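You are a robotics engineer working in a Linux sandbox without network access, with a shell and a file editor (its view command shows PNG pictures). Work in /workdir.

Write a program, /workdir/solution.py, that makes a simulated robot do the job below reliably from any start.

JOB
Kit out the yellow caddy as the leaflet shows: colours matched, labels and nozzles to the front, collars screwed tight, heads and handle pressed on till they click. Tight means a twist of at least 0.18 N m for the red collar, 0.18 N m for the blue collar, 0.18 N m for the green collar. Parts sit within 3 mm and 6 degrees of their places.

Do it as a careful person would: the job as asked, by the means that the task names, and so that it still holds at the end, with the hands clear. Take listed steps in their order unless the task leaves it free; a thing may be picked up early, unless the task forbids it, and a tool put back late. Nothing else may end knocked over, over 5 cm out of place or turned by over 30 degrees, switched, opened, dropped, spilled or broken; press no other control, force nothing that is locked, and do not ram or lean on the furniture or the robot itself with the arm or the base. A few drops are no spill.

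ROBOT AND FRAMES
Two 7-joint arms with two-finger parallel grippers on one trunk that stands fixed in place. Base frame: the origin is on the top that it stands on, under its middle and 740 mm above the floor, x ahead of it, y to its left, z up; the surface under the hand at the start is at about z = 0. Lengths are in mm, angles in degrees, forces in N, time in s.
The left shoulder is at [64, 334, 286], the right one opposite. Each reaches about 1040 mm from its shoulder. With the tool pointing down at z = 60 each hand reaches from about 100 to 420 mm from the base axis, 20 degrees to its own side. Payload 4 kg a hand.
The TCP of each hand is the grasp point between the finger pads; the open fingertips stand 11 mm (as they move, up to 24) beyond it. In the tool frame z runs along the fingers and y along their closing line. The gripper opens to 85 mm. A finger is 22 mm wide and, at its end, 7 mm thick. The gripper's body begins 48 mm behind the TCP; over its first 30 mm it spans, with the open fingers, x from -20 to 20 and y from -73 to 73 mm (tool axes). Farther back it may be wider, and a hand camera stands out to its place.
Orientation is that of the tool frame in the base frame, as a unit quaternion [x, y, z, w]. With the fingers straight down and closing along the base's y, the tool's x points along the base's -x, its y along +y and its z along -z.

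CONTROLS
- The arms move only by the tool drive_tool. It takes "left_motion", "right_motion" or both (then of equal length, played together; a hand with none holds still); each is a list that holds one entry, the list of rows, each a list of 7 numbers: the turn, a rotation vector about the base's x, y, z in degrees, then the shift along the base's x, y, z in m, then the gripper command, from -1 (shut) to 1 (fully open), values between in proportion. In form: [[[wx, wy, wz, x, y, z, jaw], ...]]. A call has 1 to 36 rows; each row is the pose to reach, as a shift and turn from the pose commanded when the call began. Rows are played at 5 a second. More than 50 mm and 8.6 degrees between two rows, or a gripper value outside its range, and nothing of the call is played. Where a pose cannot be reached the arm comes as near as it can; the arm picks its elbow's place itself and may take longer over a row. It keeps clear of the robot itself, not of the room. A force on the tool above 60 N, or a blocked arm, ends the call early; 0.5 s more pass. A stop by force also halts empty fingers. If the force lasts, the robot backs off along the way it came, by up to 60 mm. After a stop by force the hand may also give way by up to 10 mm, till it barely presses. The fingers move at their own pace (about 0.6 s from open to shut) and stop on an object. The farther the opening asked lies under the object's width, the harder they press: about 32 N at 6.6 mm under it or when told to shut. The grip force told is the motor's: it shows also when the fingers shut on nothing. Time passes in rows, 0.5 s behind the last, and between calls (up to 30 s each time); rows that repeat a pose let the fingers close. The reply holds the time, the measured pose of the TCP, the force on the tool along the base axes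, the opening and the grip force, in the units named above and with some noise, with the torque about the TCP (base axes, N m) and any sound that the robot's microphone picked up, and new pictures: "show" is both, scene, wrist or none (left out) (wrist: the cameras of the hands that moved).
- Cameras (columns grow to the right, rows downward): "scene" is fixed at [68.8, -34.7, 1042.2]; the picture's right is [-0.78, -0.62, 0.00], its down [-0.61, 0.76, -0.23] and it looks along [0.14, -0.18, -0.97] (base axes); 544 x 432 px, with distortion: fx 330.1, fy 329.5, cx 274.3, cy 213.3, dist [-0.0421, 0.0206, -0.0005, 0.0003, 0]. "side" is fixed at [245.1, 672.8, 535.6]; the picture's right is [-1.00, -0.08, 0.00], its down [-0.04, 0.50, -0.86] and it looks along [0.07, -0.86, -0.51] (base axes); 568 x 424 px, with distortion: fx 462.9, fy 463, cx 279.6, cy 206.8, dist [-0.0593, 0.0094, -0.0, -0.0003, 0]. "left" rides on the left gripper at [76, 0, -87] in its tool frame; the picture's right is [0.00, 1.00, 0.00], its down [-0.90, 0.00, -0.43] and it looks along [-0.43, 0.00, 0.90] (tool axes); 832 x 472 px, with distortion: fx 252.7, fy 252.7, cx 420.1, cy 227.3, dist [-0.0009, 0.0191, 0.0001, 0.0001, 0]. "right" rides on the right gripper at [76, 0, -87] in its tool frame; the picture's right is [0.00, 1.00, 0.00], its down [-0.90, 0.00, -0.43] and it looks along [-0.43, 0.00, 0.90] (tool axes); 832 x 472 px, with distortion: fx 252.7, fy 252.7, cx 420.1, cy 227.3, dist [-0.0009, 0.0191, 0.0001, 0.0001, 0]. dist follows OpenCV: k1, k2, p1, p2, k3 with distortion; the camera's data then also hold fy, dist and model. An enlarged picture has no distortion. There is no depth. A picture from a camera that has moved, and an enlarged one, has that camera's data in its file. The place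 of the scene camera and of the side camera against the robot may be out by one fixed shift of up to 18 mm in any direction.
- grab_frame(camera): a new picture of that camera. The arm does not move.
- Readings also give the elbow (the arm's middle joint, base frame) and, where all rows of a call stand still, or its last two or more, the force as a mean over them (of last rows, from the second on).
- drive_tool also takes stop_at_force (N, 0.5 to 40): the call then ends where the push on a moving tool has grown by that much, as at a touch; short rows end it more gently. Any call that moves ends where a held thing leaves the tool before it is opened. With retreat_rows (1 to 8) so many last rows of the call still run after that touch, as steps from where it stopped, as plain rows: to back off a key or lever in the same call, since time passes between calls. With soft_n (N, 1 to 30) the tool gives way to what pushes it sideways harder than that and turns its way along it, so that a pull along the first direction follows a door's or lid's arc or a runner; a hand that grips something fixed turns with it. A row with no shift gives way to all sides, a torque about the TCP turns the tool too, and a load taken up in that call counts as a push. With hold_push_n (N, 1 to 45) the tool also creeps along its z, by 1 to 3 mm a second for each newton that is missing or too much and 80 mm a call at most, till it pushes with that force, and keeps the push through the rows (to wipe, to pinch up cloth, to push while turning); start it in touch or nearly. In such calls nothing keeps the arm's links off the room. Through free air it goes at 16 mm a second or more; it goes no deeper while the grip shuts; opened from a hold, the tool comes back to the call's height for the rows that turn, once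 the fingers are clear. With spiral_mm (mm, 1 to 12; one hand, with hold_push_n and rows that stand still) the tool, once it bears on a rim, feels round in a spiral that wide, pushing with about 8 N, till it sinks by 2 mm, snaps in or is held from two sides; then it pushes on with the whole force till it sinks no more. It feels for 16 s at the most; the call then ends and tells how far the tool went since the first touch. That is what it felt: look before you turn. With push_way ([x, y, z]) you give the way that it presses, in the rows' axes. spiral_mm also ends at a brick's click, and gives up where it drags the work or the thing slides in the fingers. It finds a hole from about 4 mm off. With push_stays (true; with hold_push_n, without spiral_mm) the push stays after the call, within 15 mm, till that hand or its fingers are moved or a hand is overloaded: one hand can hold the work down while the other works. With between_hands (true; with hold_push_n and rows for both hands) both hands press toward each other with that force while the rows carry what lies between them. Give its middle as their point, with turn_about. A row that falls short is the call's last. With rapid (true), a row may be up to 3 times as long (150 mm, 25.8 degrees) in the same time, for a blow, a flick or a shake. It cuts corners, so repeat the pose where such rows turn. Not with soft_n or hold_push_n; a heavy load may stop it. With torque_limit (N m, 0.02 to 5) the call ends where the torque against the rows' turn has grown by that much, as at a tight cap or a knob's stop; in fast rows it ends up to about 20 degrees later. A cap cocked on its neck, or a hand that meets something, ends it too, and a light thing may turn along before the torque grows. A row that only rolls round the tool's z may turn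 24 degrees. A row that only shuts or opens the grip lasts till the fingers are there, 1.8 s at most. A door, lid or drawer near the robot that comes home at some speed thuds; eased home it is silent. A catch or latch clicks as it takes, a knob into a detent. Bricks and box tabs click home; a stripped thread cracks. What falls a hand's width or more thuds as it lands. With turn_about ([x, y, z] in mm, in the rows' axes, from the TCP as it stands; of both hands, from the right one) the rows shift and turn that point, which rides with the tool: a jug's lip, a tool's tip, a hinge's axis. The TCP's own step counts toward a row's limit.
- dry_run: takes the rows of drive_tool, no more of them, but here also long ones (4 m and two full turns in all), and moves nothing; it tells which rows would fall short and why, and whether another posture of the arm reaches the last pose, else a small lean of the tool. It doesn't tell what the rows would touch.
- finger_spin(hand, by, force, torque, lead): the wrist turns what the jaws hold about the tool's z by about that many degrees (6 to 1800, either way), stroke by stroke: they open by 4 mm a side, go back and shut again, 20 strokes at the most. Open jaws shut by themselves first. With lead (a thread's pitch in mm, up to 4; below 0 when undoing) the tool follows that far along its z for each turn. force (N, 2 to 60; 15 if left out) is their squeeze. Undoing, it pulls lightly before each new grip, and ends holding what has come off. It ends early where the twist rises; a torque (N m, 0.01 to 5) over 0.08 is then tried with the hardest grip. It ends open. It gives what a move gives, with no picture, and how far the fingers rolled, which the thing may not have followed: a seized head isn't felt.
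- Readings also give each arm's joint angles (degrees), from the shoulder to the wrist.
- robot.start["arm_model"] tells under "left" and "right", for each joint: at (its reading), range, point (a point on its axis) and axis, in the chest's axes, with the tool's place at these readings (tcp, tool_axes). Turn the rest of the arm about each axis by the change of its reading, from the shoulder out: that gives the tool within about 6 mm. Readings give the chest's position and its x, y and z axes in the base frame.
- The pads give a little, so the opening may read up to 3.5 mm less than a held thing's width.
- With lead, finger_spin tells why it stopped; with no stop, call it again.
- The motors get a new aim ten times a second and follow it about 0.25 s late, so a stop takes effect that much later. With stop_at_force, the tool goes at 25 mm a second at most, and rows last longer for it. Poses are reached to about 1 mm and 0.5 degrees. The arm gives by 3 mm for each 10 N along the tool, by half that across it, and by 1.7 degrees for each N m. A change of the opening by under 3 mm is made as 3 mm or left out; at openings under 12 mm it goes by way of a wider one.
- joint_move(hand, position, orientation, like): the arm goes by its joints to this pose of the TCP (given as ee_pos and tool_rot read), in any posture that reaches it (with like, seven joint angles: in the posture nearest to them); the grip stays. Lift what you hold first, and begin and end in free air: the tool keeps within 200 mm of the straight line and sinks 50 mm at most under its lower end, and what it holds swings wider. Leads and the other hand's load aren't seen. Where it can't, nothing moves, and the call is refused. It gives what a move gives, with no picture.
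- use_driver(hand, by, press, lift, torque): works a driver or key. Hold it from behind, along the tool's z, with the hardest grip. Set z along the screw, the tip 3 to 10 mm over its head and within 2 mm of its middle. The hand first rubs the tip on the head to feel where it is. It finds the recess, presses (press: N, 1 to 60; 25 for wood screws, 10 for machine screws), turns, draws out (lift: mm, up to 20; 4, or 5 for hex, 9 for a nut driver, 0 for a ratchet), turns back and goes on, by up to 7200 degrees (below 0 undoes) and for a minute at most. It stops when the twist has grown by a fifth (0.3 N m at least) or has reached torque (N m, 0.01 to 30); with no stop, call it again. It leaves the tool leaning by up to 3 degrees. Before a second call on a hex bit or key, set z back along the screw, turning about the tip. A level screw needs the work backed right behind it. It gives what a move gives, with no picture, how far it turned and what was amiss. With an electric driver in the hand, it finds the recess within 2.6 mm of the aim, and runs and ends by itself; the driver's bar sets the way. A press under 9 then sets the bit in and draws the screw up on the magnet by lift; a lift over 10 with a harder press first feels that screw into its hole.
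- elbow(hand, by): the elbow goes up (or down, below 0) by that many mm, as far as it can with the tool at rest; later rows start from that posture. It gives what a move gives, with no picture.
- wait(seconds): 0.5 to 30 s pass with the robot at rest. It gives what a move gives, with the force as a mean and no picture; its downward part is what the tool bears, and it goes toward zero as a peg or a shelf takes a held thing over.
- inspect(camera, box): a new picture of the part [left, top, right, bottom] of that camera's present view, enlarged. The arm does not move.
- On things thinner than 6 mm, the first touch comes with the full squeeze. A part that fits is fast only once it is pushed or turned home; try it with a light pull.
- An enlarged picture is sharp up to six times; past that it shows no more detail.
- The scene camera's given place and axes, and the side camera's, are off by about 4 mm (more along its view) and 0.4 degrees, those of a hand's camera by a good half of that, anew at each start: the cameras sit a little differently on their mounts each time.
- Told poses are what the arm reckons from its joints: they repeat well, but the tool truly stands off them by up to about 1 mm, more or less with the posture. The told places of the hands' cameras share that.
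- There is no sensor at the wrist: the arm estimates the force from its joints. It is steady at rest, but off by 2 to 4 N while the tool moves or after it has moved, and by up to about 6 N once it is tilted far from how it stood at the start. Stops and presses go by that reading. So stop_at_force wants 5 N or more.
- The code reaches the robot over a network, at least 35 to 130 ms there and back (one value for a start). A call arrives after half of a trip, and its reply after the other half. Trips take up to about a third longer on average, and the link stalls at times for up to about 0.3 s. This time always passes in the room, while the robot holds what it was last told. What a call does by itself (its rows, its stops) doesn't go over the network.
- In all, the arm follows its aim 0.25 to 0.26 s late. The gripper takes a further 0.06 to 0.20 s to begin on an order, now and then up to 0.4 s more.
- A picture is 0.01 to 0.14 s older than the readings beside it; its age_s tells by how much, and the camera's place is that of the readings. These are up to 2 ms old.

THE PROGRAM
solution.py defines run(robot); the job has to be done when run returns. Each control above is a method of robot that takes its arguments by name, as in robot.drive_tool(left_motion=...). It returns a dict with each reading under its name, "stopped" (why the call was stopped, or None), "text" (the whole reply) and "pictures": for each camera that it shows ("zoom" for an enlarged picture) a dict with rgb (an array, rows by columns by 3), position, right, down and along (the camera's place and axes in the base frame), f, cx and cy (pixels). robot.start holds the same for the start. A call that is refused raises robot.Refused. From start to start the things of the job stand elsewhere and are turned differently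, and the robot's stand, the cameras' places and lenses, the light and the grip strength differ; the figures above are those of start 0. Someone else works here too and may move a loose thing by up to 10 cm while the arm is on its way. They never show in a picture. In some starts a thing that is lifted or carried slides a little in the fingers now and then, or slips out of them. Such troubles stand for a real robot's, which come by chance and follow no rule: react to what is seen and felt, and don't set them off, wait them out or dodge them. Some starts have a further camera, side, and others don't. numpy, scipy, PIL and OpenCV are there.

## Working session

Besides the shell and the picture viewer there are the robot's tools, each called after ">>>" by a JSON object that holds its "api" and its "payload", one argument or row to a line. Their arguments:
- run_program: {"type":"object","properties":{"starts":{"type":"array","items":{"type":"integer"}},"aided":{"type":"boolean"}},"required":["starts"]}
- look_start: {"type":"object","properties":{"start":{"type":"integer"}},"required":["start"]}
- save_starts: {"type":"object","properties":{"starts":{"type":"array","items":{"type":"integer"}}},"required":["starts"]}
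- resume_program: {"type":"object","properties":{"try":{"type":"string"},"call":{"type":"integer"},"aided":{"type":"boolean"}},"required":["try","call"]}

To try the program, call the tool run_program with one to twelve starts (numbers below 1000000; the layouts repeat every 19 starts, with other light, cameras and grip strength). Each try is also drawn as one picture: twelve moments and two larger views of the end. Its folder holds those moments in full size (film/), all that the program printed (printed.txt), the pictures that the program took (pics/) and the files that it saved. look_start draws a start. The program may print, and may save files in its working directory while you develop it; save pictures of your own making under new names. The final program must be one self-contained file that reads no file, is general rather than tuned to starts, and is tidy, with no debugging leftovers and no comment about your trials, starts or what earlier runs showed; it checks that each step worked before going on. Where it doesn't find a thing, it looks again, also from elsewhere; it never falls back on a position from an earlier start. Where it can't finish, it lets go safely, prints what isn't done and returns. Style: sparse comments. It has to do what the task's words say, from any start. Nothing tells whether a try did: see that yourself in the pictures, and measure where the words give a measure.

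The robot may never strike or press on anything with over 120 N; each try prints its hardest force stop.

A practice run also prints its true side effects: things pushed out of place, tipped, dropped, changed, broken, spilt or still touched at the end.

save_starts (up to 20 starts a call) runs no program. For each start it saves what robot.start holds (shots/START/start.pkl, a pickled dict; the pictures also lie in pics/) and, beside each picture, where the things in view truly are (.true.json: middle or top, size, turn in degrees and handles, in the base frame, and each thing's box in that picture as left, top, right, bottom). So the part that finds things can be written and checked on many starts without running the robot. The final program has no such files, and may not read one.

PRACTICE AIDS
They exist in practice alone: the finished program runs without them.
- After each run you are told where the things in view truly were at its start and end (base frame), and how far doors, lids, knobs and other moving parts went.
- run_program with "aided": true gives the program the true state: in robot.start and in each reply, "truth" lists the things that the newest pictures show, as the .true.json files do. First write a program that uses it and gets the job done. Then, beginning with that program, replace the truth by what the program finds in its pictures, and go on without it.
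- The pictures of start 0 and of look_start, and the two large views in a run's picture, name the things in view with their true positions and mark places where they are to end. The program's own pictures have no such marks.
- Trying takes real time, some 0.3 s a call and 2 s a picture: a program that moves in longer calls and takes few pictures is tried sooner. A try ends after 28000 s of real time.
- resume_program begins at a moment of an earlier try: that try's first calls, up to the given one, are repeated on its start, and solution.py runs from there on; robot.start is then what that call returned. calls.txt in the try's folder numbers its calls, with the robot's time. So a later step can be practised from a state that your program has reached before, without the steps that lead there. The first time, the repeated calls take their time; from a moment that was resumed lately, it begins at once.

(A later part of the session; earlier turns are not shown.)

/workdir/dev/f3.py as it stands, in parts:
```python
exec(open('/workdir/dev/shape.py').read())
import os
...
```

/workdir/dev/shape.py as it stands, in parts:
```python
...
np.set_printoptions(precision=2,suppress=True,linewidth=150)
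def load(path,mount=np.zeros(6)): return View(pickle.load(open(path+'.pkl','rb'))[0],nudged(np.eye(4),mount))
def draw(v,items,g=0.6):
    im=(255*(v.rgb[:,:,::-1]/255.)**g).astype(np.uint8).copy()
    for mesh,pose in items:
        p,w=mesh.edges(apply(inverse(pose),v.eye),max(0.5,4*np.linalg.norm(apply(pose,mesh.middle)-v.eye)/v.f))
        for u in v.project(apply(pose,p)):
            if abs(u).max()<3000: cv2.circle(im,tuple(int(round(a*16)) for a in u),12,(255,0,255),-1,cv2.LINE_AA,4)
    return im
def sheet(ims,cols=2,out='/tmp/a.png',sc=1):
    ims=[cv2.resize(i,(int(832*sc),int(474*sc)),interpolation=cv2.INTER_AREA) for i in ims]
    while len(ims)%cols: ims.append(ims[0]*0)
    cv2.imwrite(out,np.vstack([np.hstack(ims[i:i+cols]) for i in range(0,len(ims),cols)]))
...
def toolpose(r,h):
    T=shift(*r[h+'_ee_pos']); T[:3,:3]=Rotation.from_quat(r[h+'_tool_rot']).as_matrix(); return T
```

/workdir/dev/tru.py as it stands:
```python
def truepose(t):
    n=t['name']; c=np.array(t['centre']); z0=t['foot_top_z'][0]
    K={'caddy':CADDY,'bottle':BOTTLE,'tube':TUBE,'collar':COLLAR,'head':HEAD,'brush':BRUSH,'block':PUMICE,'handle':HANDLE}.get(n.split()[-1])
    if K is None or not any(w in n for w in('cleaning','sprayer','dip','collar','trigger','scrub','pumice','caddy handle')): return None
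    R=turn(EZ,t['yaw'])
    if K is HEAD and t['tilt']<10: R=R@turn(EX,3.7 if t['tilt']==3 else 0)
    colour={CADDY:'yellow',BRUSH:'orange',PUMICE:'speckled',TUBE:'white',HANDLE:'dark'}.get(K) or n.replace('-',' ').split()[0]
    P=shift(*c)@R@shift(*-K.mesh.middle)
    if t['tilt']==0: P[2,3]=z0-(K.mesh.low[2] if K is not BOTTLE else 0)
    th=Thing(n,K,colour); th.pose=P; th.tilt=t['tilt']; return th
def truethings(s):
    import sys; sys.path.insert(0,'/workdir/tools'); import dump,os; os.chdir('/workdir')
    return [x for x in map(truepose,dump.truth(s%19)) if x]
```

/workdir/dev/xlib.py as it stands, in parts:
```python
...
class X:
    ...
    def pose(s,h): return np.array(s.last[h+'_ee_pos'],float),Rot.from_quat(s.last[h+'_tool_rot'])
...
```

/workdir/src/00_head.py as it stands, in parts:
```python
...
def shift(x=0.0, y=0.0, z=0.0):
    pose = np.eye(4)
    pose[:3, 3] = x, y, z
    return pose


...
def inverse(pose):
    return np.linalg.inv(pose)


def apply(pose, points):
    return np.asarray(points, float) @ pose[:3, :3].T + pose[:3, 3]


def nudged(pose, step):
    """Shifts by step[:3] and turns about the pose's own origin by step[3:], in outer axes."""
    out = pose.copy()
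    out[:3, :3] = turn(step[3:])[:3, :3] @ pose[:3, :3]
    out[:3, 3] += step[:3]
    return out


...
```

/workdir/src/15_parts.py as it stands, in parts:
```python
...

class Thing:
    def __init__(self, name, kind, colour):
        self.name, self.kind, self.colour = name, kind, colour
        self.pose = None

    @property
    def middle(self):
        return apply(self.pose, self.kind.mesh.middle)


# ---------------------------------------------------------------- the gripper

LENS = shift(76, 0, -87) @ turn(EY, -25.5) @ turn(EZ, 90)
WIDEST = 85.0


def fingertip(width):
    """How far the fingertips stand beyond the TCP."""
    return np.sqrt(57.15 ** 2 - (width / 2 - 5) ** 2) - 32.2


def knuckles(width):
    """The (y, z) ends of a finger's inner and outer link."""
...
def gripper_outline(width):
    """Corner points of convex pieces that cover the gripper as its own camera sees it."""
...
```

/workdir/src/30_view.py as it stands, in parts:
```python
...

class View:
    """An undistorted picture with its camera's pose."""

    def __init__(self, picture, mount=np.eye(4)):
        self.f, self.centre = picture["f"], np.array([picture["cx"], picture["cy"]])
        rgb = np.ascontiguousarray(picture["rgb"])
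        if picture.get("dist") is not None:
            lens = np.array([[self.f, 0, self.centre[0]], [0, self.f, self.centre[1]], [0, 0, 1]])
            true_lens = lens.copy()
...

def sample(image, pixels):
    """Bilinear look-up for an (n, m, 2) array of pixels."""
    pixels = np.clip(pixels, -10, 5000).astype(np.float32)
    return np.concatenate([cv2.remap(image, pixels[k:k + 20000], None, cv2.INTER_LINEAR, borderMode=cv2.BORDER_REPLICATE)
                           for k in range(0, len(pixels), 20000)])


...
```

View /tmp/a.png

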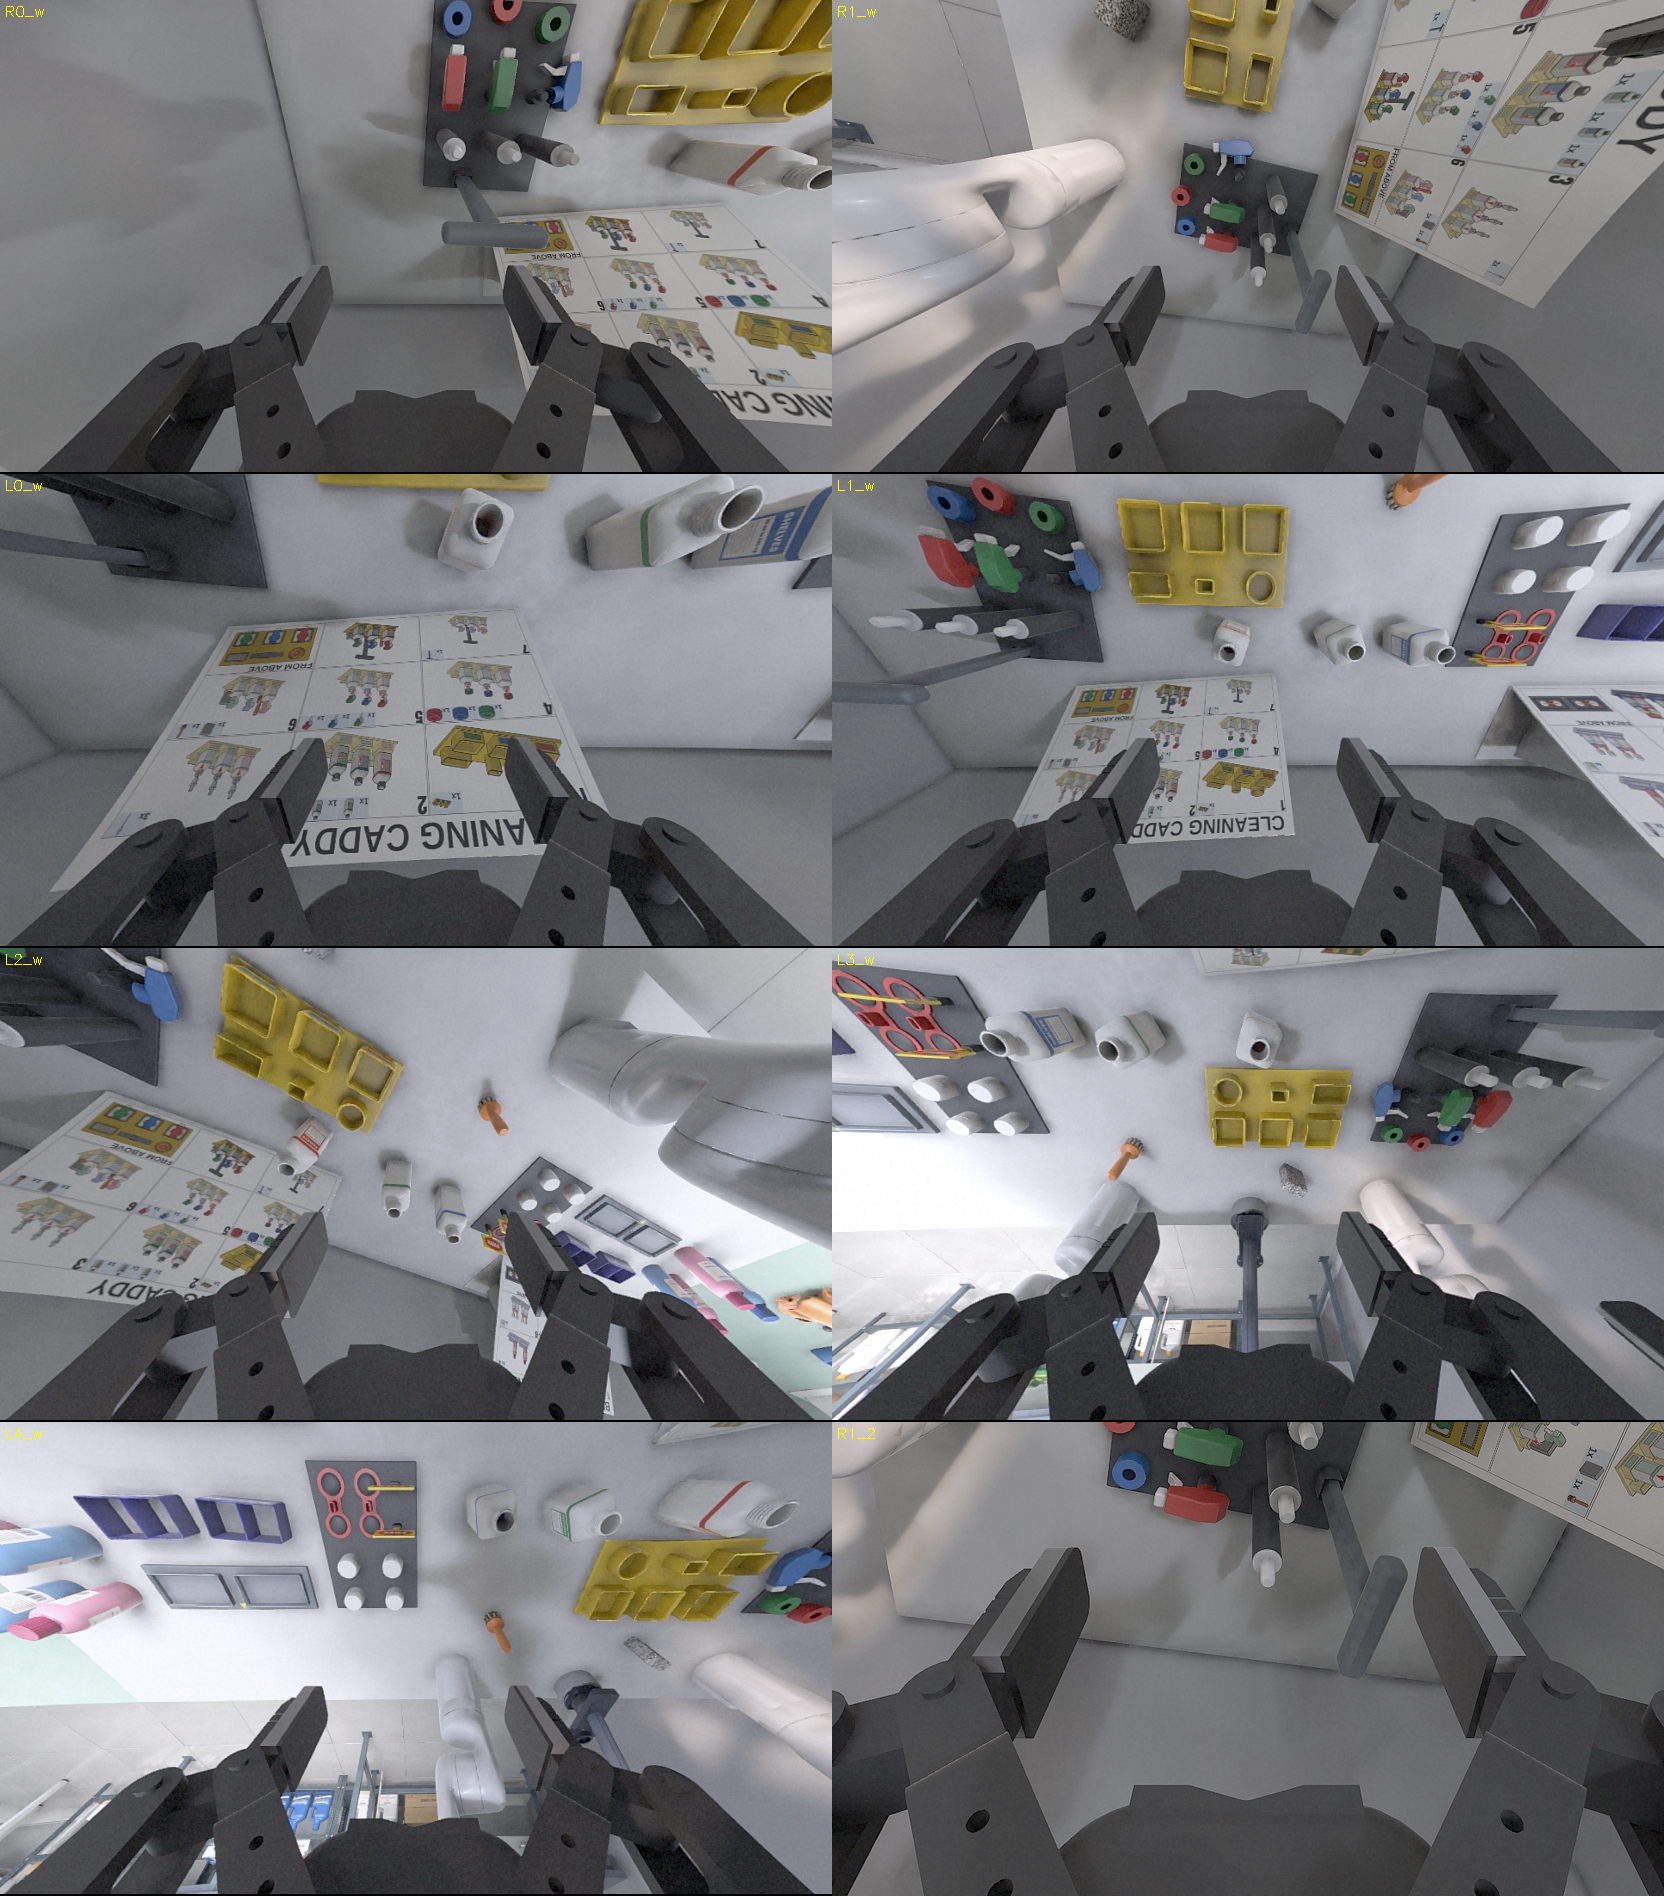

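```bash
cd /workdir
python3 - <<'E'
import pickle
s=pickle.load(open('shots/0/start.pkl','rb'))
print(s.keys()); print(s['arm_model']['left']['range']); print({k:v for k,v in s['pictures']['left'].items() if k!='rgb'})
p=pickle.load(open('runs/009_start15/L1_0.pkl','rb')); print({k:v for k,v in p[0].items() if k!='rgb'}); print(p[1][0]); print(p[2])
for i in range(19):
    s=pickle.load(open(f'shots/{i}/start.pkl','rb')); print(i,s['left_ee_pos'],s['right_ee_pos'],s['left_tool_rot'],s['right_tool_rot'])
E
cat dev/e5.py; tail -30 runs/008_start10/printed.txt | cut -c1-260
```

```text
dict_keys(['stopped', 'text', 'clock', 'left_ee_pos', 'left_tool_rot', 'left_force', 'left_torque', 'left_width', 'left_gripper_force', 'left_joint angles', 'left_elbow', 'right_ee_pos', 'right_tool_rot', 'right_force', 'right_torque', 'right_width', 'right_gripper_force', 'right_joint angles', 'right_elbow', 'chest position', 'chest axes', 'pictures', 'arm_model'])
[[-175.0, 175.0], [-126.0, 126.0], [-175.0, 175.0], [2.0, 145.0], [-175.0, 175.0], [-117.0, 117.0], [-175.0, 175.0]]
{'position': array([377.6, -79.2, 436.3]), 'right': array([-7.e-04,  1.e+00, -8.e-04]), 'down': array([0.9028, 0.001 , 0.4301]), 'along': array([ 4.301e-01, -4.000e-04, -9.028e-01]), 'f': 252.7, 'cx': 420.1, 'cy': 227.3, 'fy': 252.7, 'dist': array([-0.0009,  0.0191,  0.0001,  0.0001,  0.    ]), 'model': 'radial', 'age_s': 0.028}
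{'position': array([324.4,  20.5, 506.4]), 'right': array([1.e-04, 1.e+00, 3.e-04]), 'down': array([ 9.026e-01, -3.000e-04,  4.305e-01]), 'along': array([ 4.305e-01,  3.000e-04, -9.026e-01]), 'f': 483.6, 'cx': 762.9, 'cy': 430.1, 'age_s': 0.039}
{'name': 'cleaning caddy', 'centre': [292.0, -52.0, 29.0], 'size': [270.0, 150.0, 57.0], 'yaw': -91.0, 'tilt': 0, 'foot_top_z': [0.0, 57.0]}
{'left_ee_pos': [399.7, 20.1, 420.3], 'left_tool_rot': [0.0, 1.0, 0.0, 0.0], 'left_force': [1.9, -0.2, -1.0], 'left_torque': [-0.1, 0.29, 0.02], 'left_width': 85.2, 'left_gripper_force': 0.0, 'left_joint angles': [40.8, 20.9, -2.5, 59.8, 0.9, 99.3, 137.1], 'left_elbow': [176.9, 236.0, 678.9], 'right_ee_pos': [339.7, -259.9, 400.4], 'right_tool_rot': [0.644, 0.765, 0.001, 0.0], 'right_force': [1.9, 2.6, 0.8], 'right_torque': [-0.23, 0.37, -0.08], 'right_width': 85.2, 'right_gripper_force': 0.2, 'right_joint angles': [16.9, -3.7, 2.9, 92.9, 0.1, 90.7, 85.8], 'right_elbow': [35.8, -343.0, 705.9]}
0 [453.2, -79.6, 350.1] [412.3, -472.6, 369.4] [-0.001, 1.0, 0.0, 0.0] [0.0, 1.0, 0.0, 0.0]
1 [358.5, 114.2, 430.1] [414.1, -200.2, 355.5] [0.0, 1.0, 0.0, 0.0] [0.0, 1.0, 0.0, 0.0]
2 [369.1, -72.8, 396.5] [381.2, -498.0, 396.2] [0.0, 1.0, 0.0, 0.0] [-0.001, 1.0, 0.0, 0.0]
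3 [460.3, -2.6, 398.3] [374.1, -502.9, 418.2] [0.0, 1.0, 0.0, 0.001] [0.0, 1.0, 0.0, 0.0]
4 [429.3, 165.7, 335.6] [400.2, -228.1, 361.9] [-0.001, 1.0, -0.001, 0.001] [0.0, 1.0, 0.001, 0.002]
5 [431.7, 158.6, 348.1] [421.1, -186.0, 364.8] [0.0, 1.0, 0.0, 0.0] [0.0, 1.0, 0.001, 0.001]
6 [459.6, -0.1, 366.1] [390.0, -491.6, 333.6] [-0.001, 1.0, 0.001, -0.001] [0.0, 1.0, 0.0, 0.0]
7 [543.3, 21.8, 346.9] [484.9, -397.4, 332.6] [-0.001, 1.0, -0.001, -0.001] [0.0, 1.0, 0.0, 0.0]
8 [459.3, 7.6, 422.2] [360.6, -284.9, 374.7] [0.0, 1.0, -0.001, 0.0] [0.0, 1.0, 0.001, 0.0]
9 [436.3, 143.5, 351.4] [427.5, -168.8, 362.1] [0.0, 1.0, -0.001, 0.0] [0.001, 1.0, -0.001, 0.0]
10 [457.5, 45.4, 429.0] [394.9, -429.5, 400.2] [-0.001, 1.0, 0.0, 0.0] [-0.001, 1.0, 0.0, 0.0]
11 [366.2, 86.6, 375.0] [327.9, -183.9, 395.9] [-0.001, 1.0, 0.0, 0.0] [0.0, 1.0, 0.0, 0.0]
12 [363.2, 98.9, 369.7] [325.4, -188.3, 428.3] [-0.003, 1.0, -0.001, 0.0] [0.0, 1.0, -0.001, -0.001]
13 [459.5, 2.0, 384.1] [464.1, -495.0, 359.0] [0.0, 1.0, 0.0, 0.0] [0.001, 1.0, 0.0, 0.0]
14 [456.5, 50.5, 373.4] [408.8, -405.4, 335.0] [0.0, 1.0, -0.001, 0.0] [0.0, 1.0, 0.0, 0.0]
15 [538.7, -71.0, 302.1] [411.8, -473.0, 355.5] [0.0, 1.0, 0.0, 0.0] [0.0, 1.0, 0.0, 0.0]
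16 [454.3, -73.2, 361.1] [375.2, -488.7, 395.2] [-0.001, 1.0, -0.001, 0.0] [-0.001, 1.0, 0.0, 0.0]
17 [455.6, 63.2, 408.8] [325.1, -325.3, 404.3] [0.001, 1.0, 0.0, -0.001] [0.0, 1.0, 0.0, 0.0]
18 [542.9, -10.2, 301.6] [422.2, -438.1, 339.5] [0.001, 1.0, 0.0, 0.0] [0.0, 1.0, 0.0, 0.001]
def tiles(x,h,n):
    for i,b in enumerate(([0,0,440,250],[392,0,832,250],[196,200,636,450])): x.snap(h,f'{n}_{i}',b)
    x.snap(h,n+'_w')
def run(robot):
    x=X(robot)
    tiles(x,'right','R0'); tiles(x,'left','L0')
    x.jm('right',[340,-260,400],dn(100)); tiles(x,'right','R1')
    x.jm('left',[400,20,420],dn(180)); tiles(x,'left','L1')
    x.jm('left',[200,100,400],dn(-150,-10)); tiles(x,'left','L2')
    x.jm('left',[400,0,420],dn(0,-12)); tiles(x,'left','L3')
    x.jm('left',[400,420,420],dn(0,-12)); tiles(x,'left','L4')
    TRUE scrubbing brush [366.0, 120.0, 71.0] 32.0 0 [12.0, 130.0]
t599.2 left [148.0, 59.1, 300.4] F [-0.4, -2.2, -3.1] T [0.34, -0.12, 0.03] w 32.5 0.0 []
t600.5 left [148.4, 58.8, 149.8] F [-0.5, -0.8, -1.2] T [0.1, -0.05, 0.11] w 74.8 0.0 []
t601.5 left [147.6, 59.8, 72.2] F [-0.3, 0.4, 0.0] T [-0.07, -0.02, 0.1] w 74.8 0.0 []
t603.0 left [147.5, 59.4, 72.6] F [-0.8, 0.0, -1.2] T [-0.05, -0.23, 0.07] w 54.8 39.7 []
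t604.8 left [148.3, 58.8, 339.3] F [-1.3, -1.9, -1.8] T [0.25, -0.29, -0.02] w 54.8 39.7 []
    TRUE pumice block [148.0, 58.0, 292.0] -9.0 1 [255.0, 330.0]
t608.0 left [359.0, -64.1, 339.8] F [0.7, 0.5, -2.9] T [-0.24, 0.05, -0.03] w 54.8 39.5 []
t609.6 left [358.6, -64.8, 126.6] F [-0.6, 0.4, -2.7] T [-0.12, -0.15, 0.13] w 54.8 39.9 []
t612.2 left [358.6, -64.9, 96.4] F [-1.2, -0.4, -0.3] T [0.0, -0.24, 0.08] w 54.8 40.0 ["stopped in row 10 (left hand): FORCE's line, as far along as the tool got"]
    TRUE pumice block [360.0, -65.0, 50.0] 88.0 0 [12.0, 87.0]
t613.3 left [358.6, -64.9, 96.4] F [-1.0, -0.4, -1.0] T [-0.02, -0.2, 0.08] w 68.7 0.1 []
t614.9 left [358.9, -63.5, 319.9] F [-0.2, -1.5, -1.7] T [0.15, -0.02, -0.04] w 68.7 0.0 []
    TRUE pumice block [359.0, -65.0, 50.0] 88.0 0 [12.0, 87.0]
t619.1 left [300.2, 399.9, 300.0] F [-1.1, -2.3, -3.2] T [0.32, -0.26, -0.08] w 68.7 0.1 []
t620.1 right [404.0, -342.4, 265.7] F [-1.9, -1.9, 53.0] T [0.02, 0.02, 0.12] w 0.0 29.8 []
t620.9 right [403.9, -342.4, 265.7] F [-1.9, -1.9, 52.6] T [0.03, 0.03, 0.11] w 0.0 29.5 []
t622.1 right [392.5, -339.7, 266.0] F [1.4, -0.6, 5.8] T [0.34, 0.06, 0.08] w 0.0 30.8 []
t623.2 right [396.8, -340.7, 398.3] F [-0.5, -0.5, 0.7] T [0.21, -0.09, 0.1] w 0.0 31.5 []
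    TRUE caddy handle [397.0, -340.0, 125.0] -106.0 1 [8.0, 243.0]
t625.8 right [411.5, 27.1, 399.6] F [-0.2, -1.4, 2.2] T [0.23, -0.1, 0.18] w 0.0 31.7 []
t626.9 right [361.3, 25.7, 400.0] F [0.0, -1.2, 2.1] T [0.42, 0.05, 0.12] w 0.0 31.3 []
t628.0 right [362.8, 28.0, 297.4] F [-1.1, -1.0, 2.4] T [0.35, -0.2, 0.17] w 0.0 30.9 []
    TRUE caddy handle [398.0, -342.0, 125.0] -106.0 0 [8.0, 242.0]
t633.4 right [362.3, 27.4, 229.9] F [-0.9, -0.9, 3.1] T [0.41, -0.1, 0.27] w 0.0 31.9 []
    TRUE caddy handle [398.0, -342.0, 125.0] -106.0 0 [8.0, 242.0]
t634.8 right [361.8, 28.0, 225.4] F [-1.1, -0.7, 3.7] T [0.15, -0.2, 0.28] w 0.0 31.2 []
    TRUE caddy handle [398.0, -342.0, 125.0] -106.0 0 [8.0, 242.0]
t636.1 right [361.8, 28.0, 225.4] F [-1.1, -0.7, 3.7] T [0.15, -0.19, 0.28] w 50.5 0.1 []
t637.3 right [361.7, 27.4, 329.7] F [-1.2, -0.8, 0.4] T [0.22, -0.07, 0.1] w 50.5 0.1 []
```

```bash
cd /workdir && python3 - <<'E'
s=open('src/30_view.py').read()
a=s.index('class View:'); b=s.index('def sample(')
new='''HUES = {"red": (-25, -12, 11, 17), "orange": (12, 17, 29, 35), "yellow": (31, 37, 56, 68),
        "green": (75, 95, 160, 175), "blue": (192, 204, 234, 244)}


def ramp(value, zero, one):
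    return np.clip((value - zero) / (one - zero), 0, 1)


def blur(image, sigma):
    return cv2.GaussianBlur(image, (0, 0), sigma)


def colour_cast(rgb):
    rgb = blur(rgb.astype(np.float32), 2)[::4, ::4].reshape(-1, 3) + 1
    lit = rgb[(rgb.mean(1) > np.median(rgb)) & (rgb.max(1) < 245)]
    return np.median(lit / lit.mean(1, keepdims=True), axis=0)


class View:
    """An undistorted picture from a hand's camera, with that camera's pose."""

    def __init__(self, picture, mount, cast, width):
        self.f, self.centre = picture["f"], np.array([picture["cx"], picture["cy"]])
        self.rgb = np.clip(picture["rgb"] / cast, 0, 255).astype(np.uint8)
        self.clear = np.ones(self.rgb.shape[:2], np.uint8)
        self.size = np.array(self.rgb.shape[1::-1])
        if picture.get("dist") is not None:
            lens = np.array([[self.f, 0, self.centre[0]], [0, self.f, self.centre[1]], [0, 0, 1]])
            self.rgb, self.clear = (cv2.undistort(image, lens, np.asarray(picture["dist"], float))
                                    for image in (self.rgb, self.clear))
        self.pose = LENS @ mount
        for piece in gripper_outline(width):
            corners = np.clip(self.project(piece), -20000, 20000).astype(np.int32)
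            cv2.fillConvexPoly(self.clear, cv2.convexHull(corners), 0)
        self.clear = cv2.erode(self.clear, None, iterations=int(2 + self.f / 130))
        self.told = shift(*picture["position"])
        axes = np.transpose([picture["right"], picture["down"], picture["along"]])
        self.told[:3, :3] = Rotation.from_matrix(axes).as_matrix()
        self.pose, self.width = self.told @ mount, width
        self.masks = {}
        self.tones = np.log(blur(self.rgb.astype(np.float32), 0.8) + 20)

    @property
    def eye(self):
        return self.pose[:3, 3]

    def project(self, points):
        local = (points - self.eye) @ self.pose[:3, :3]
        return self.centre + self.f * local[..., :2] / np.maximum(local[..., 2:], 1e-3)

    def scale(self, points):
        """Pixels per mm at these points."""
        return self.f / np.maximum((points - self.eye) @ self.pose[:3, 2], 30)

    def framed(self, points):
        pixels = self.project(points)
        return ((pixels > 3) & (pixels < self.size - 4)).all(-1)

    def at(self, image, points):
        column, row = np.clip(np.round(self.project(points)), 0, self.size - 1).astype(int).T
        return image[row, column]

    def shows(self, points, screens=()):
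        """Which points are in the picture and not behind the gripper or the given things."""
        seen = self.framed(points) & (self.at(self.clear, points) > 0)
        for thing in screens:
            seen[seen] = ~thing.hides(self.eye, points[seen])
        return seen

    def mask(self, colour):
        """How well each pixel fits a colour or a finish, from 0 to 255."""
        if colour not in self.masks:
            rgb = blur(self.rgb.astype(np.float32), 0.7)
            value, chroma = rgb.max(2), np.ptp(rgb, axis=2)
            vivid = ramp(chroma / (value + 12), 0.16, 0.3)
            if colour in HUES:
                a, b, c, d = HUES[colour]
                hue = (cv2.cvtColor(rgb, cv2.COLOR_RGB2HSV)[..., 0] - a) % 360 + a
                fit = vivid * ramp(hue, a, b) * ramp(hue, d, c)
            elif colour == "speckled":
                fit = (1 - vivid) * self.speckles()
            else:
                table = np.percentile(value[self.clear > 0], 70) if self.clear.any() else 255
                fit = (1 - vivid) * ramp(value / table, 0.62, 0.45)
            self.masks[colour] = (255 * fit * self.clear).astype(np.uint8)
        return self.masks[colour]

    def speckles(self):
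        size = min(1.0, 0.9 * self.eye[2] / self.f)
        grey = cv2.resize(np.log(self.rgb.mean(2, dtype=np.float32) + 20), None, fx=size, fy=size,
                          interpolation=cv2.INTER_AREA)
        rough = np.sqrt(np.maximum(cv2.cornerMinEigenVal(grey, 3), 0))
        return cv2.resize(ramp(cv2.medianBlur(rough, 5), 0.012, 0.024), tuple(self.size))


'''
open('src/30_view.py','w').write(s[:a]+new+s[b:])
s=open('src/15_parts.py').read()
a=s.index('class Thing:'); b=s.index('# ---------------------------------------------------------------- the gripper')
new='''class Thing:
    def __init__(self, name, kind, colour, pose=None):
        self.name, self.kind, self.colour, self.pose = name, kind, colour, pose

    def moved(self, pose):
        return Thing(self.name, self.kind, self.colour, pose)

    @property
    def middle(self):
        return apply(self.pose, self.kind.mesh.middle)

    def hides(self, eye, points):
        rays, middle = points - eye, self.middle - eye
        part = np.clip(rays @ middle / np.einsum("ij,ij->i", rays, rays), 0, 1)
        hidden = np.linalg.norm(part[:, None] * rays - middle, axis=1) < self.kind.mesh.radius
        if hidden.any():
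            back = inverse(self.pose)
            hidden[hidden] = self.kind.mesh.hides(apply(back, eye), apply(back, points[hidden]))
        return hidden


'''
open('src/15_parts.py','w').write(s[:a]+new+s[b:])
s=open('dev/shape.py').read()
s=s.replace("def load(path,mount=np.zeros(6)): return View(pickle.load(open(path+'.pkl','rb'))[0],nudged(np.eye(4),mount))",
'''def load(path,mount=np.zeros(6)):
    import re
    p=pickle.load(open(path+'.pkl','rb')); r=p[2]; s=int(re.search(r'start(\\d+)',path).group(1))
    h=min(('left','right'),key=lambda h:np.linalg.norm(p[0]['position']-r[h+'_ee_pos']))
    cast=colour_cast(pickle.load(open(f'/workdir/shots/{s}/start.pkl','rb'))['pictures'][h]['rgb'])
    v=View(p[0],nudged(np.eye(4),mount),cast,r[h+'_width']); v.hand=h; v.truth=p[1]; v.tool=toolpose(r,h); v.name=path.split('/')[-1]; return v''')
open('dev/shape.py','w').write(s)
E
cat > /tmp/t.py <<'E'
exec(open('/workdir/dev/shape.py').read())
import sys
ims=[]
for n in sys.argv[1:]:
    v=load('/workdir/runs/009_start'+n)
    o=np.zeros(v.rgb.shape)
    for c,bgr in dict(red=(0,0,255),orange=(0,128,255),yellow=(0,255,255),green=(0,255,0),blue=(255,0,0),dark=(70,70,70),speckled=(255,0,255)).items():
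        o+=v.mask(c)[...,None]/255*bgr
    o[v.clear==0]=(40,20,0)
    ims+=[draw(v,[]),o.clip(0,255).astype(np.uint8)]
sheet(ims,2)
E
python3 /tmp/t.py 15/L3_w 2/L1_w 5/L3_0 16/L1_0
```

```text
(no output)
```

View /tmp/a.png

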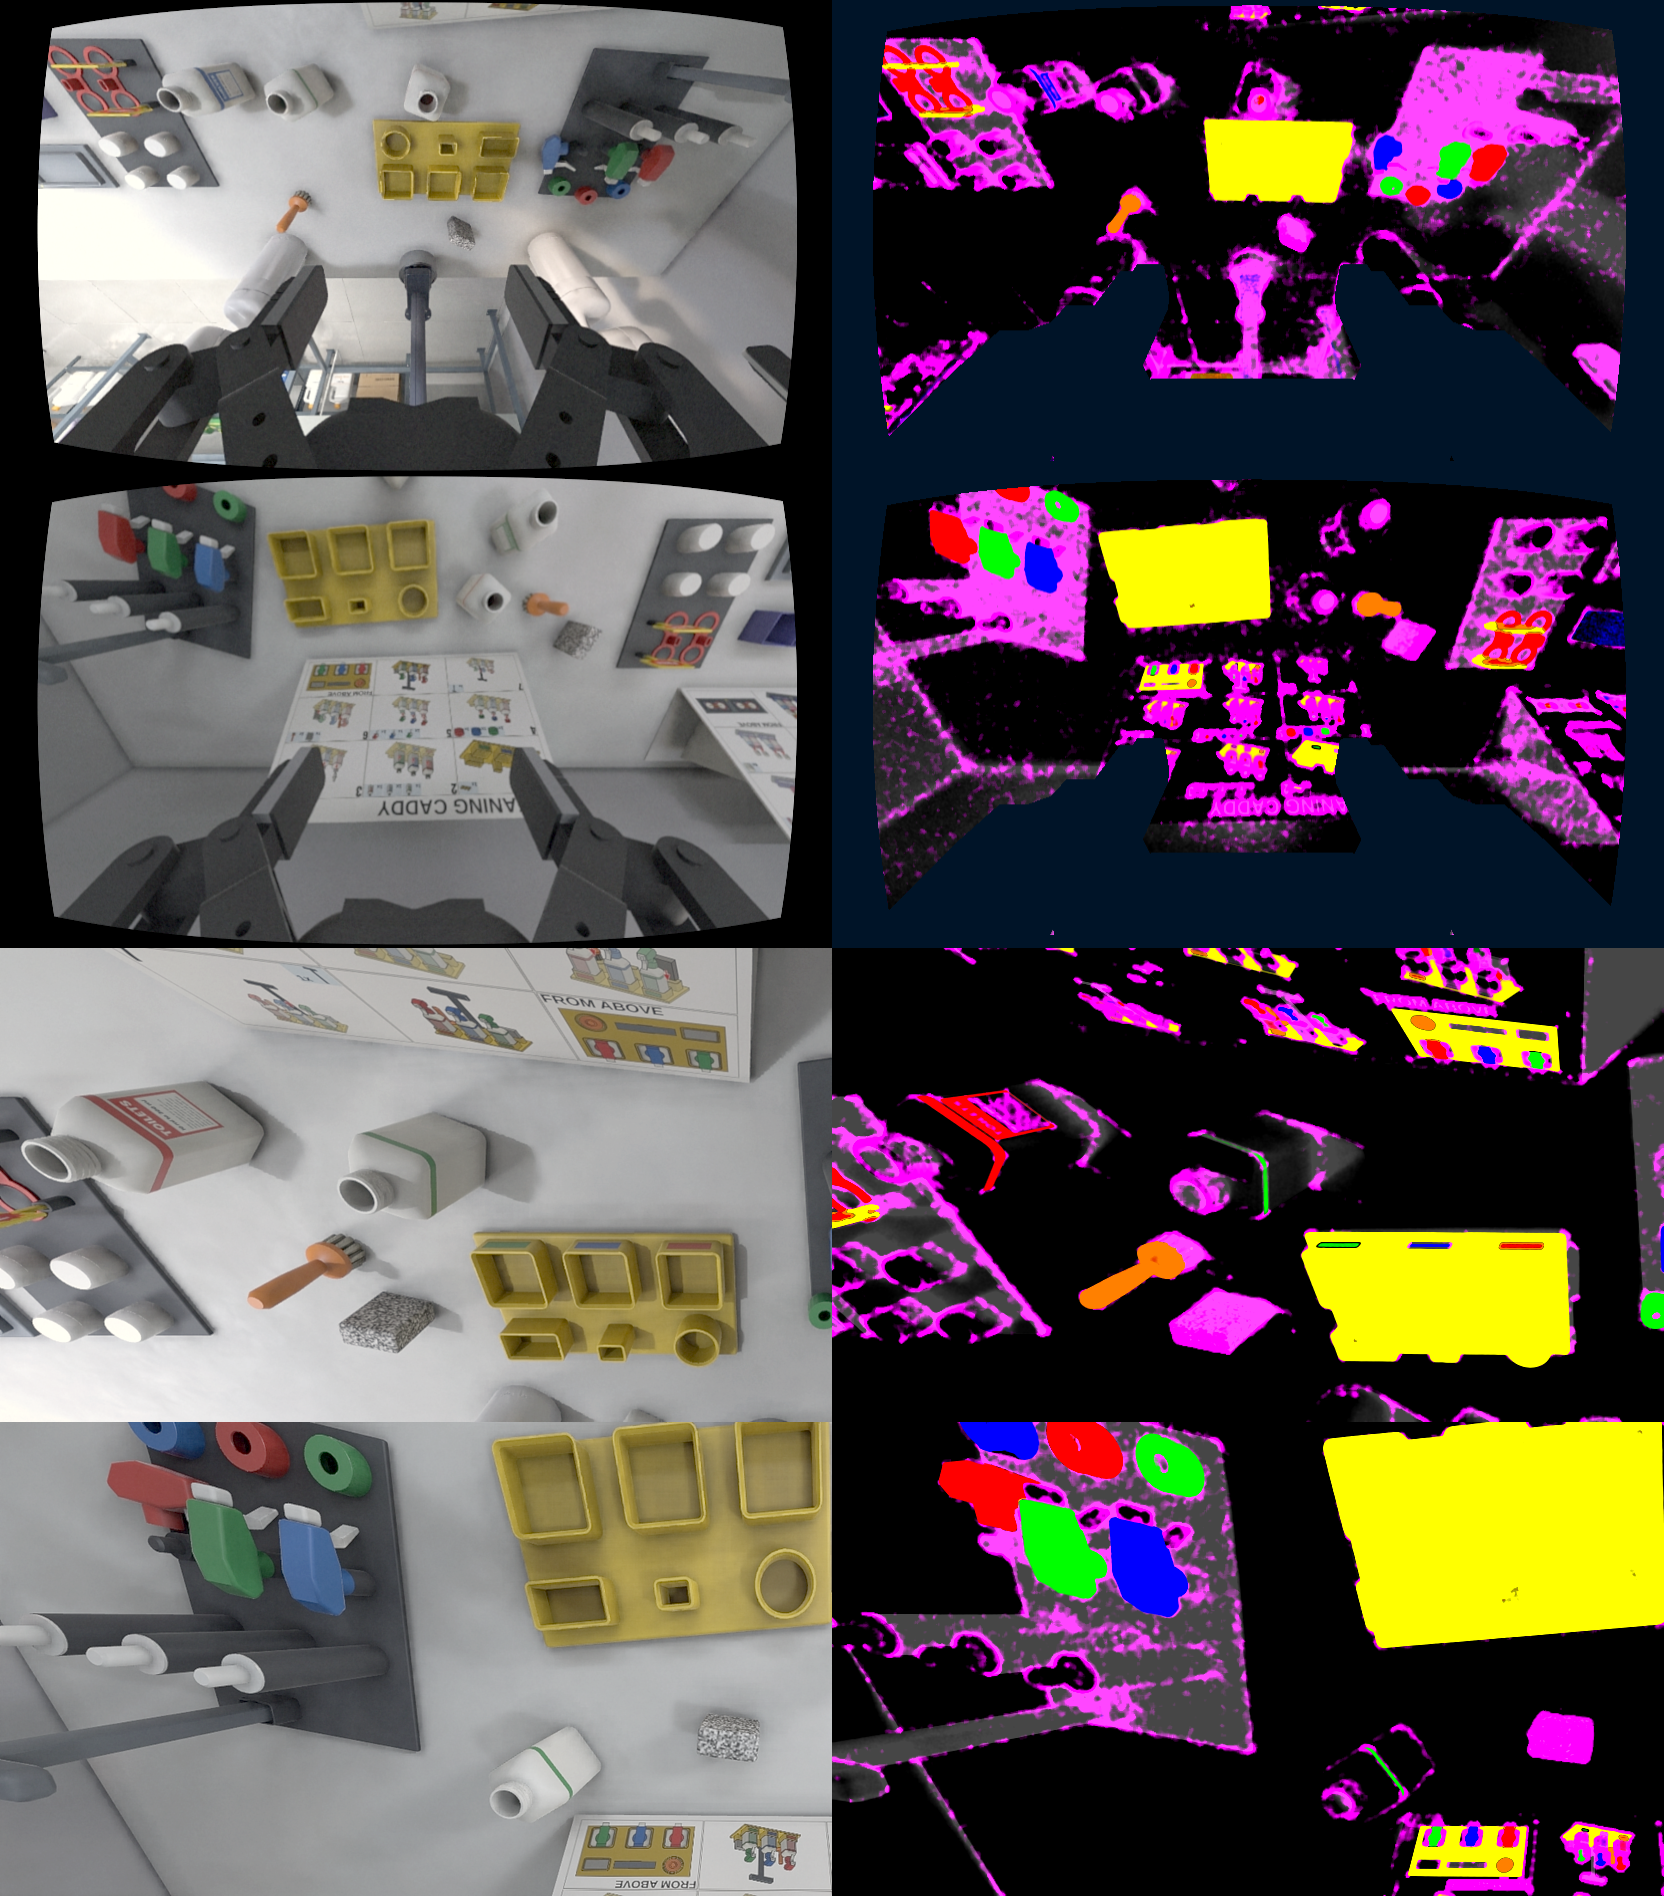

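```bash
cd /workdir && cat > /tmp/t.py <<'E'
exec(open('/workdir/dev/shape.py').read())
def rough(v,k,off):
    size = min(1.0, k * v.eye[2] / v.f)
    g=v.rgb.mean(2, dtype=np.float32); tab=np.percentile(g[v.clear>0],70)
    g = cv2.resize(np.log(g/tab+off), None, fx=size, fy=size, interpolation=cv2.INTER_AREA)
    r = np.sqrt(np.maximum(cv2.cornerMinEigenVal(g, 3), 0))
    return cv2.resize(cv2.medianBlur(r, 5), tuple(v.size))
for s in (2,5,8,12,15,16,0):
    T=truethings(s); P=[t for t in T if t.kind is PUMICE][0]
    for f in sorted(glob.glob(f'/workdir/runs/009_start{s}/*_[012].pkl') if s else glob.glob('/workdir/runs/005_start0/P?.pkl')):
        v=load(f[:-4]); p=apply(P.pose,PUMICE.spots*[.7,.5,.7]+[0,0,11]); ok=v.shows(p,[t for t in T if t is not P])
        if ok.mean()<0.8: continue
        out=[]
        for k,off in((0.9,1),(0.65,1)):
            r=rough(v,k,off)*1000; out+= [np.percentile(v.at(r,p[ok]),[10,50]).round(),np.percentile(r[v.clear>0],[50,90,97]).round()]
        print(s,v.name,'%.1f'%v.scale(P.middle),*out)
E
python3 /tmp/t.py
```

```text
2 L0_1 1.1 [33. 42.] [ 4. 10. 28.] [36. 44.] [ 4. 12. 36.]
2 L1_1 1.0 [32. 41.] [ 4. 10. 28.] [34. 43.] [ 4. 13. 35.]
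2 L2_2 0.8 [33. 44.] [ 4. 21. 44.] [32. 41.] [ 5. 29. 53.]
2 L3_0 1.2 [33. 40.] [ 4.  9. 26.] [36. 45.] [ 4. 12. 33.]
2 L4_1 1.2 [31. 51.] [ 4.  9. 21.] [33. 58.] [ 4. 12. 27.]
5 L1_1 1.3 [29. 41.] [ 3. 10. 33.] [33. 47.] [ 3. 14. 40.]
5 L2_1 0.9 [33. 45.] [ 2.  6. 12.] [32. 43.] [ 2.  8. 16.]
5 L2_2 0.9 [34. 47.] [ 3. 20. 46.] [31. 48.] [ 3. 29. 55.]
5 L3_0 0.9 [33. 46.] [ 2.  9. 25.] [35. 45.] [ 3. 13. 33.]
5 L4_0 0.9 [30. 42.] [ 2.  6. 16.] [28. 39.] [ 2.  9. 22.]
5 L4_1 0.9 [39. 54.] [ 3.  9. 24.] [39. 50.] [ 3. 12. 32.]
8 L1_1 1.2 [20. 31.] [ 2.  7. 23.] [22. 36.] [ 2. 11. 30.]
8 L2_0 1.1 [26. 49.] [ 2.  7. 15.] [28. 53.] [ 3. 10. 22.]
8 L2_1 1.1 [21. 39.] [2. 4. 9.] [21. 43.] [ 2.  5. 13.]
8 L3_0 1.0 [23. 33.] [ 2.  7. 16.] [23. 35.] [ 2. 10. 22.]
8 L4_1 1.0 [25. 34.] [ 2.  6. 14.] [25. 35.] [ 2.  8. 19.]
8 R0_1 1.3 [27. 35.] [ 2.  8. 30.] [32. 42.] [ 3. 11. 36.]
12 L0_1 1.1 [35. 49.] [ 2.  7. 28.] [36. 49.] [ 2.  9. 33.]
12 L1_1 1.1 [34. 48.] [ 2.  8. 32.] [34. 50.] [ 2. 11. 37.]
12 L2_2 0.8 [32. 47.] [ 2. 23. 50.] [31. 42.] [ 3. 31. 59.]
12 L3_0 1.2 [35. 51.] [ 2.  8. 28.] [37. 54.] [ 2. 11. 35.]
12 L4_0 1.1 [42. 61.] [ 2.  7. 18.] [39. 62.] [ 2.  9. 24.]
12 L4_1 1.1 [49. 73.] [ 3.  9. 25.] [46. 75.] [ 3. 11. 33.]
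12 R0_1 1.0 [32. 44.] [ 5. 11. 25.] [35. 46.] [ 5. 12. 32.]
15 L3_1 0.8 [51. 62.] [ 7. 13. 23.] [43. 55.] [ 7. 14. 28.]
15 L3_2 0.8 [38. 48.] [ 5.  9. 21.] [31. 41.] [ 4. 10. 25.]
15 L4_1 0.8 [62. 75.] [ 5. 10. 20.] [48. 69.] [ 5. 11. 23.]
16 L0_1 1.2 [53. 70.] [ 2.  8. 29.] [60. 77.] [ 2. 10. 35.]
16 L1_0 1.0 [64. 84.] [ 3.  8. 20.] [68. 82.] [ 3. 10. 27.]
16 L1_1 1.0 [50. 67.] [ 2.  8. 24.] [54. 66.] [ 2. 10. 31.]
16 L2_0 1.0 [53. 68.] [ 3.  8. 19.] [47. 63.] [ 3.  9. 26.]
16 L3_0 1.2 [48. 67.] [ 2.  7. 17.] [57. 73.] [ 2.  9. 22.]
16 L3_1 1.2 [58. 80.] [ 3.  7. 15.] [68. 86.] [ 3.  9. 21.]
16 L4_1 1.2 [47. 60.] [ 2.  7. 17.] [52. 63.] [ 2.  8. 22.]
16 R0_1 1.1 [44. 56.] [ 4.  9. 24.] [42. 59.] [ 4. 12. 31.]Traceback (most recent call last):
  File "/tmp/t.py", line 11, in <module>
    v=load(f[:-4]); p=apply(P.pose,PUMICE.spots*[.7,.5,.7]+[0,0,11]); ok=v.shows(p,[t for t in T if t is not P])
  File "<string>", line 6, in load
IndexError: tuple index out of range
```

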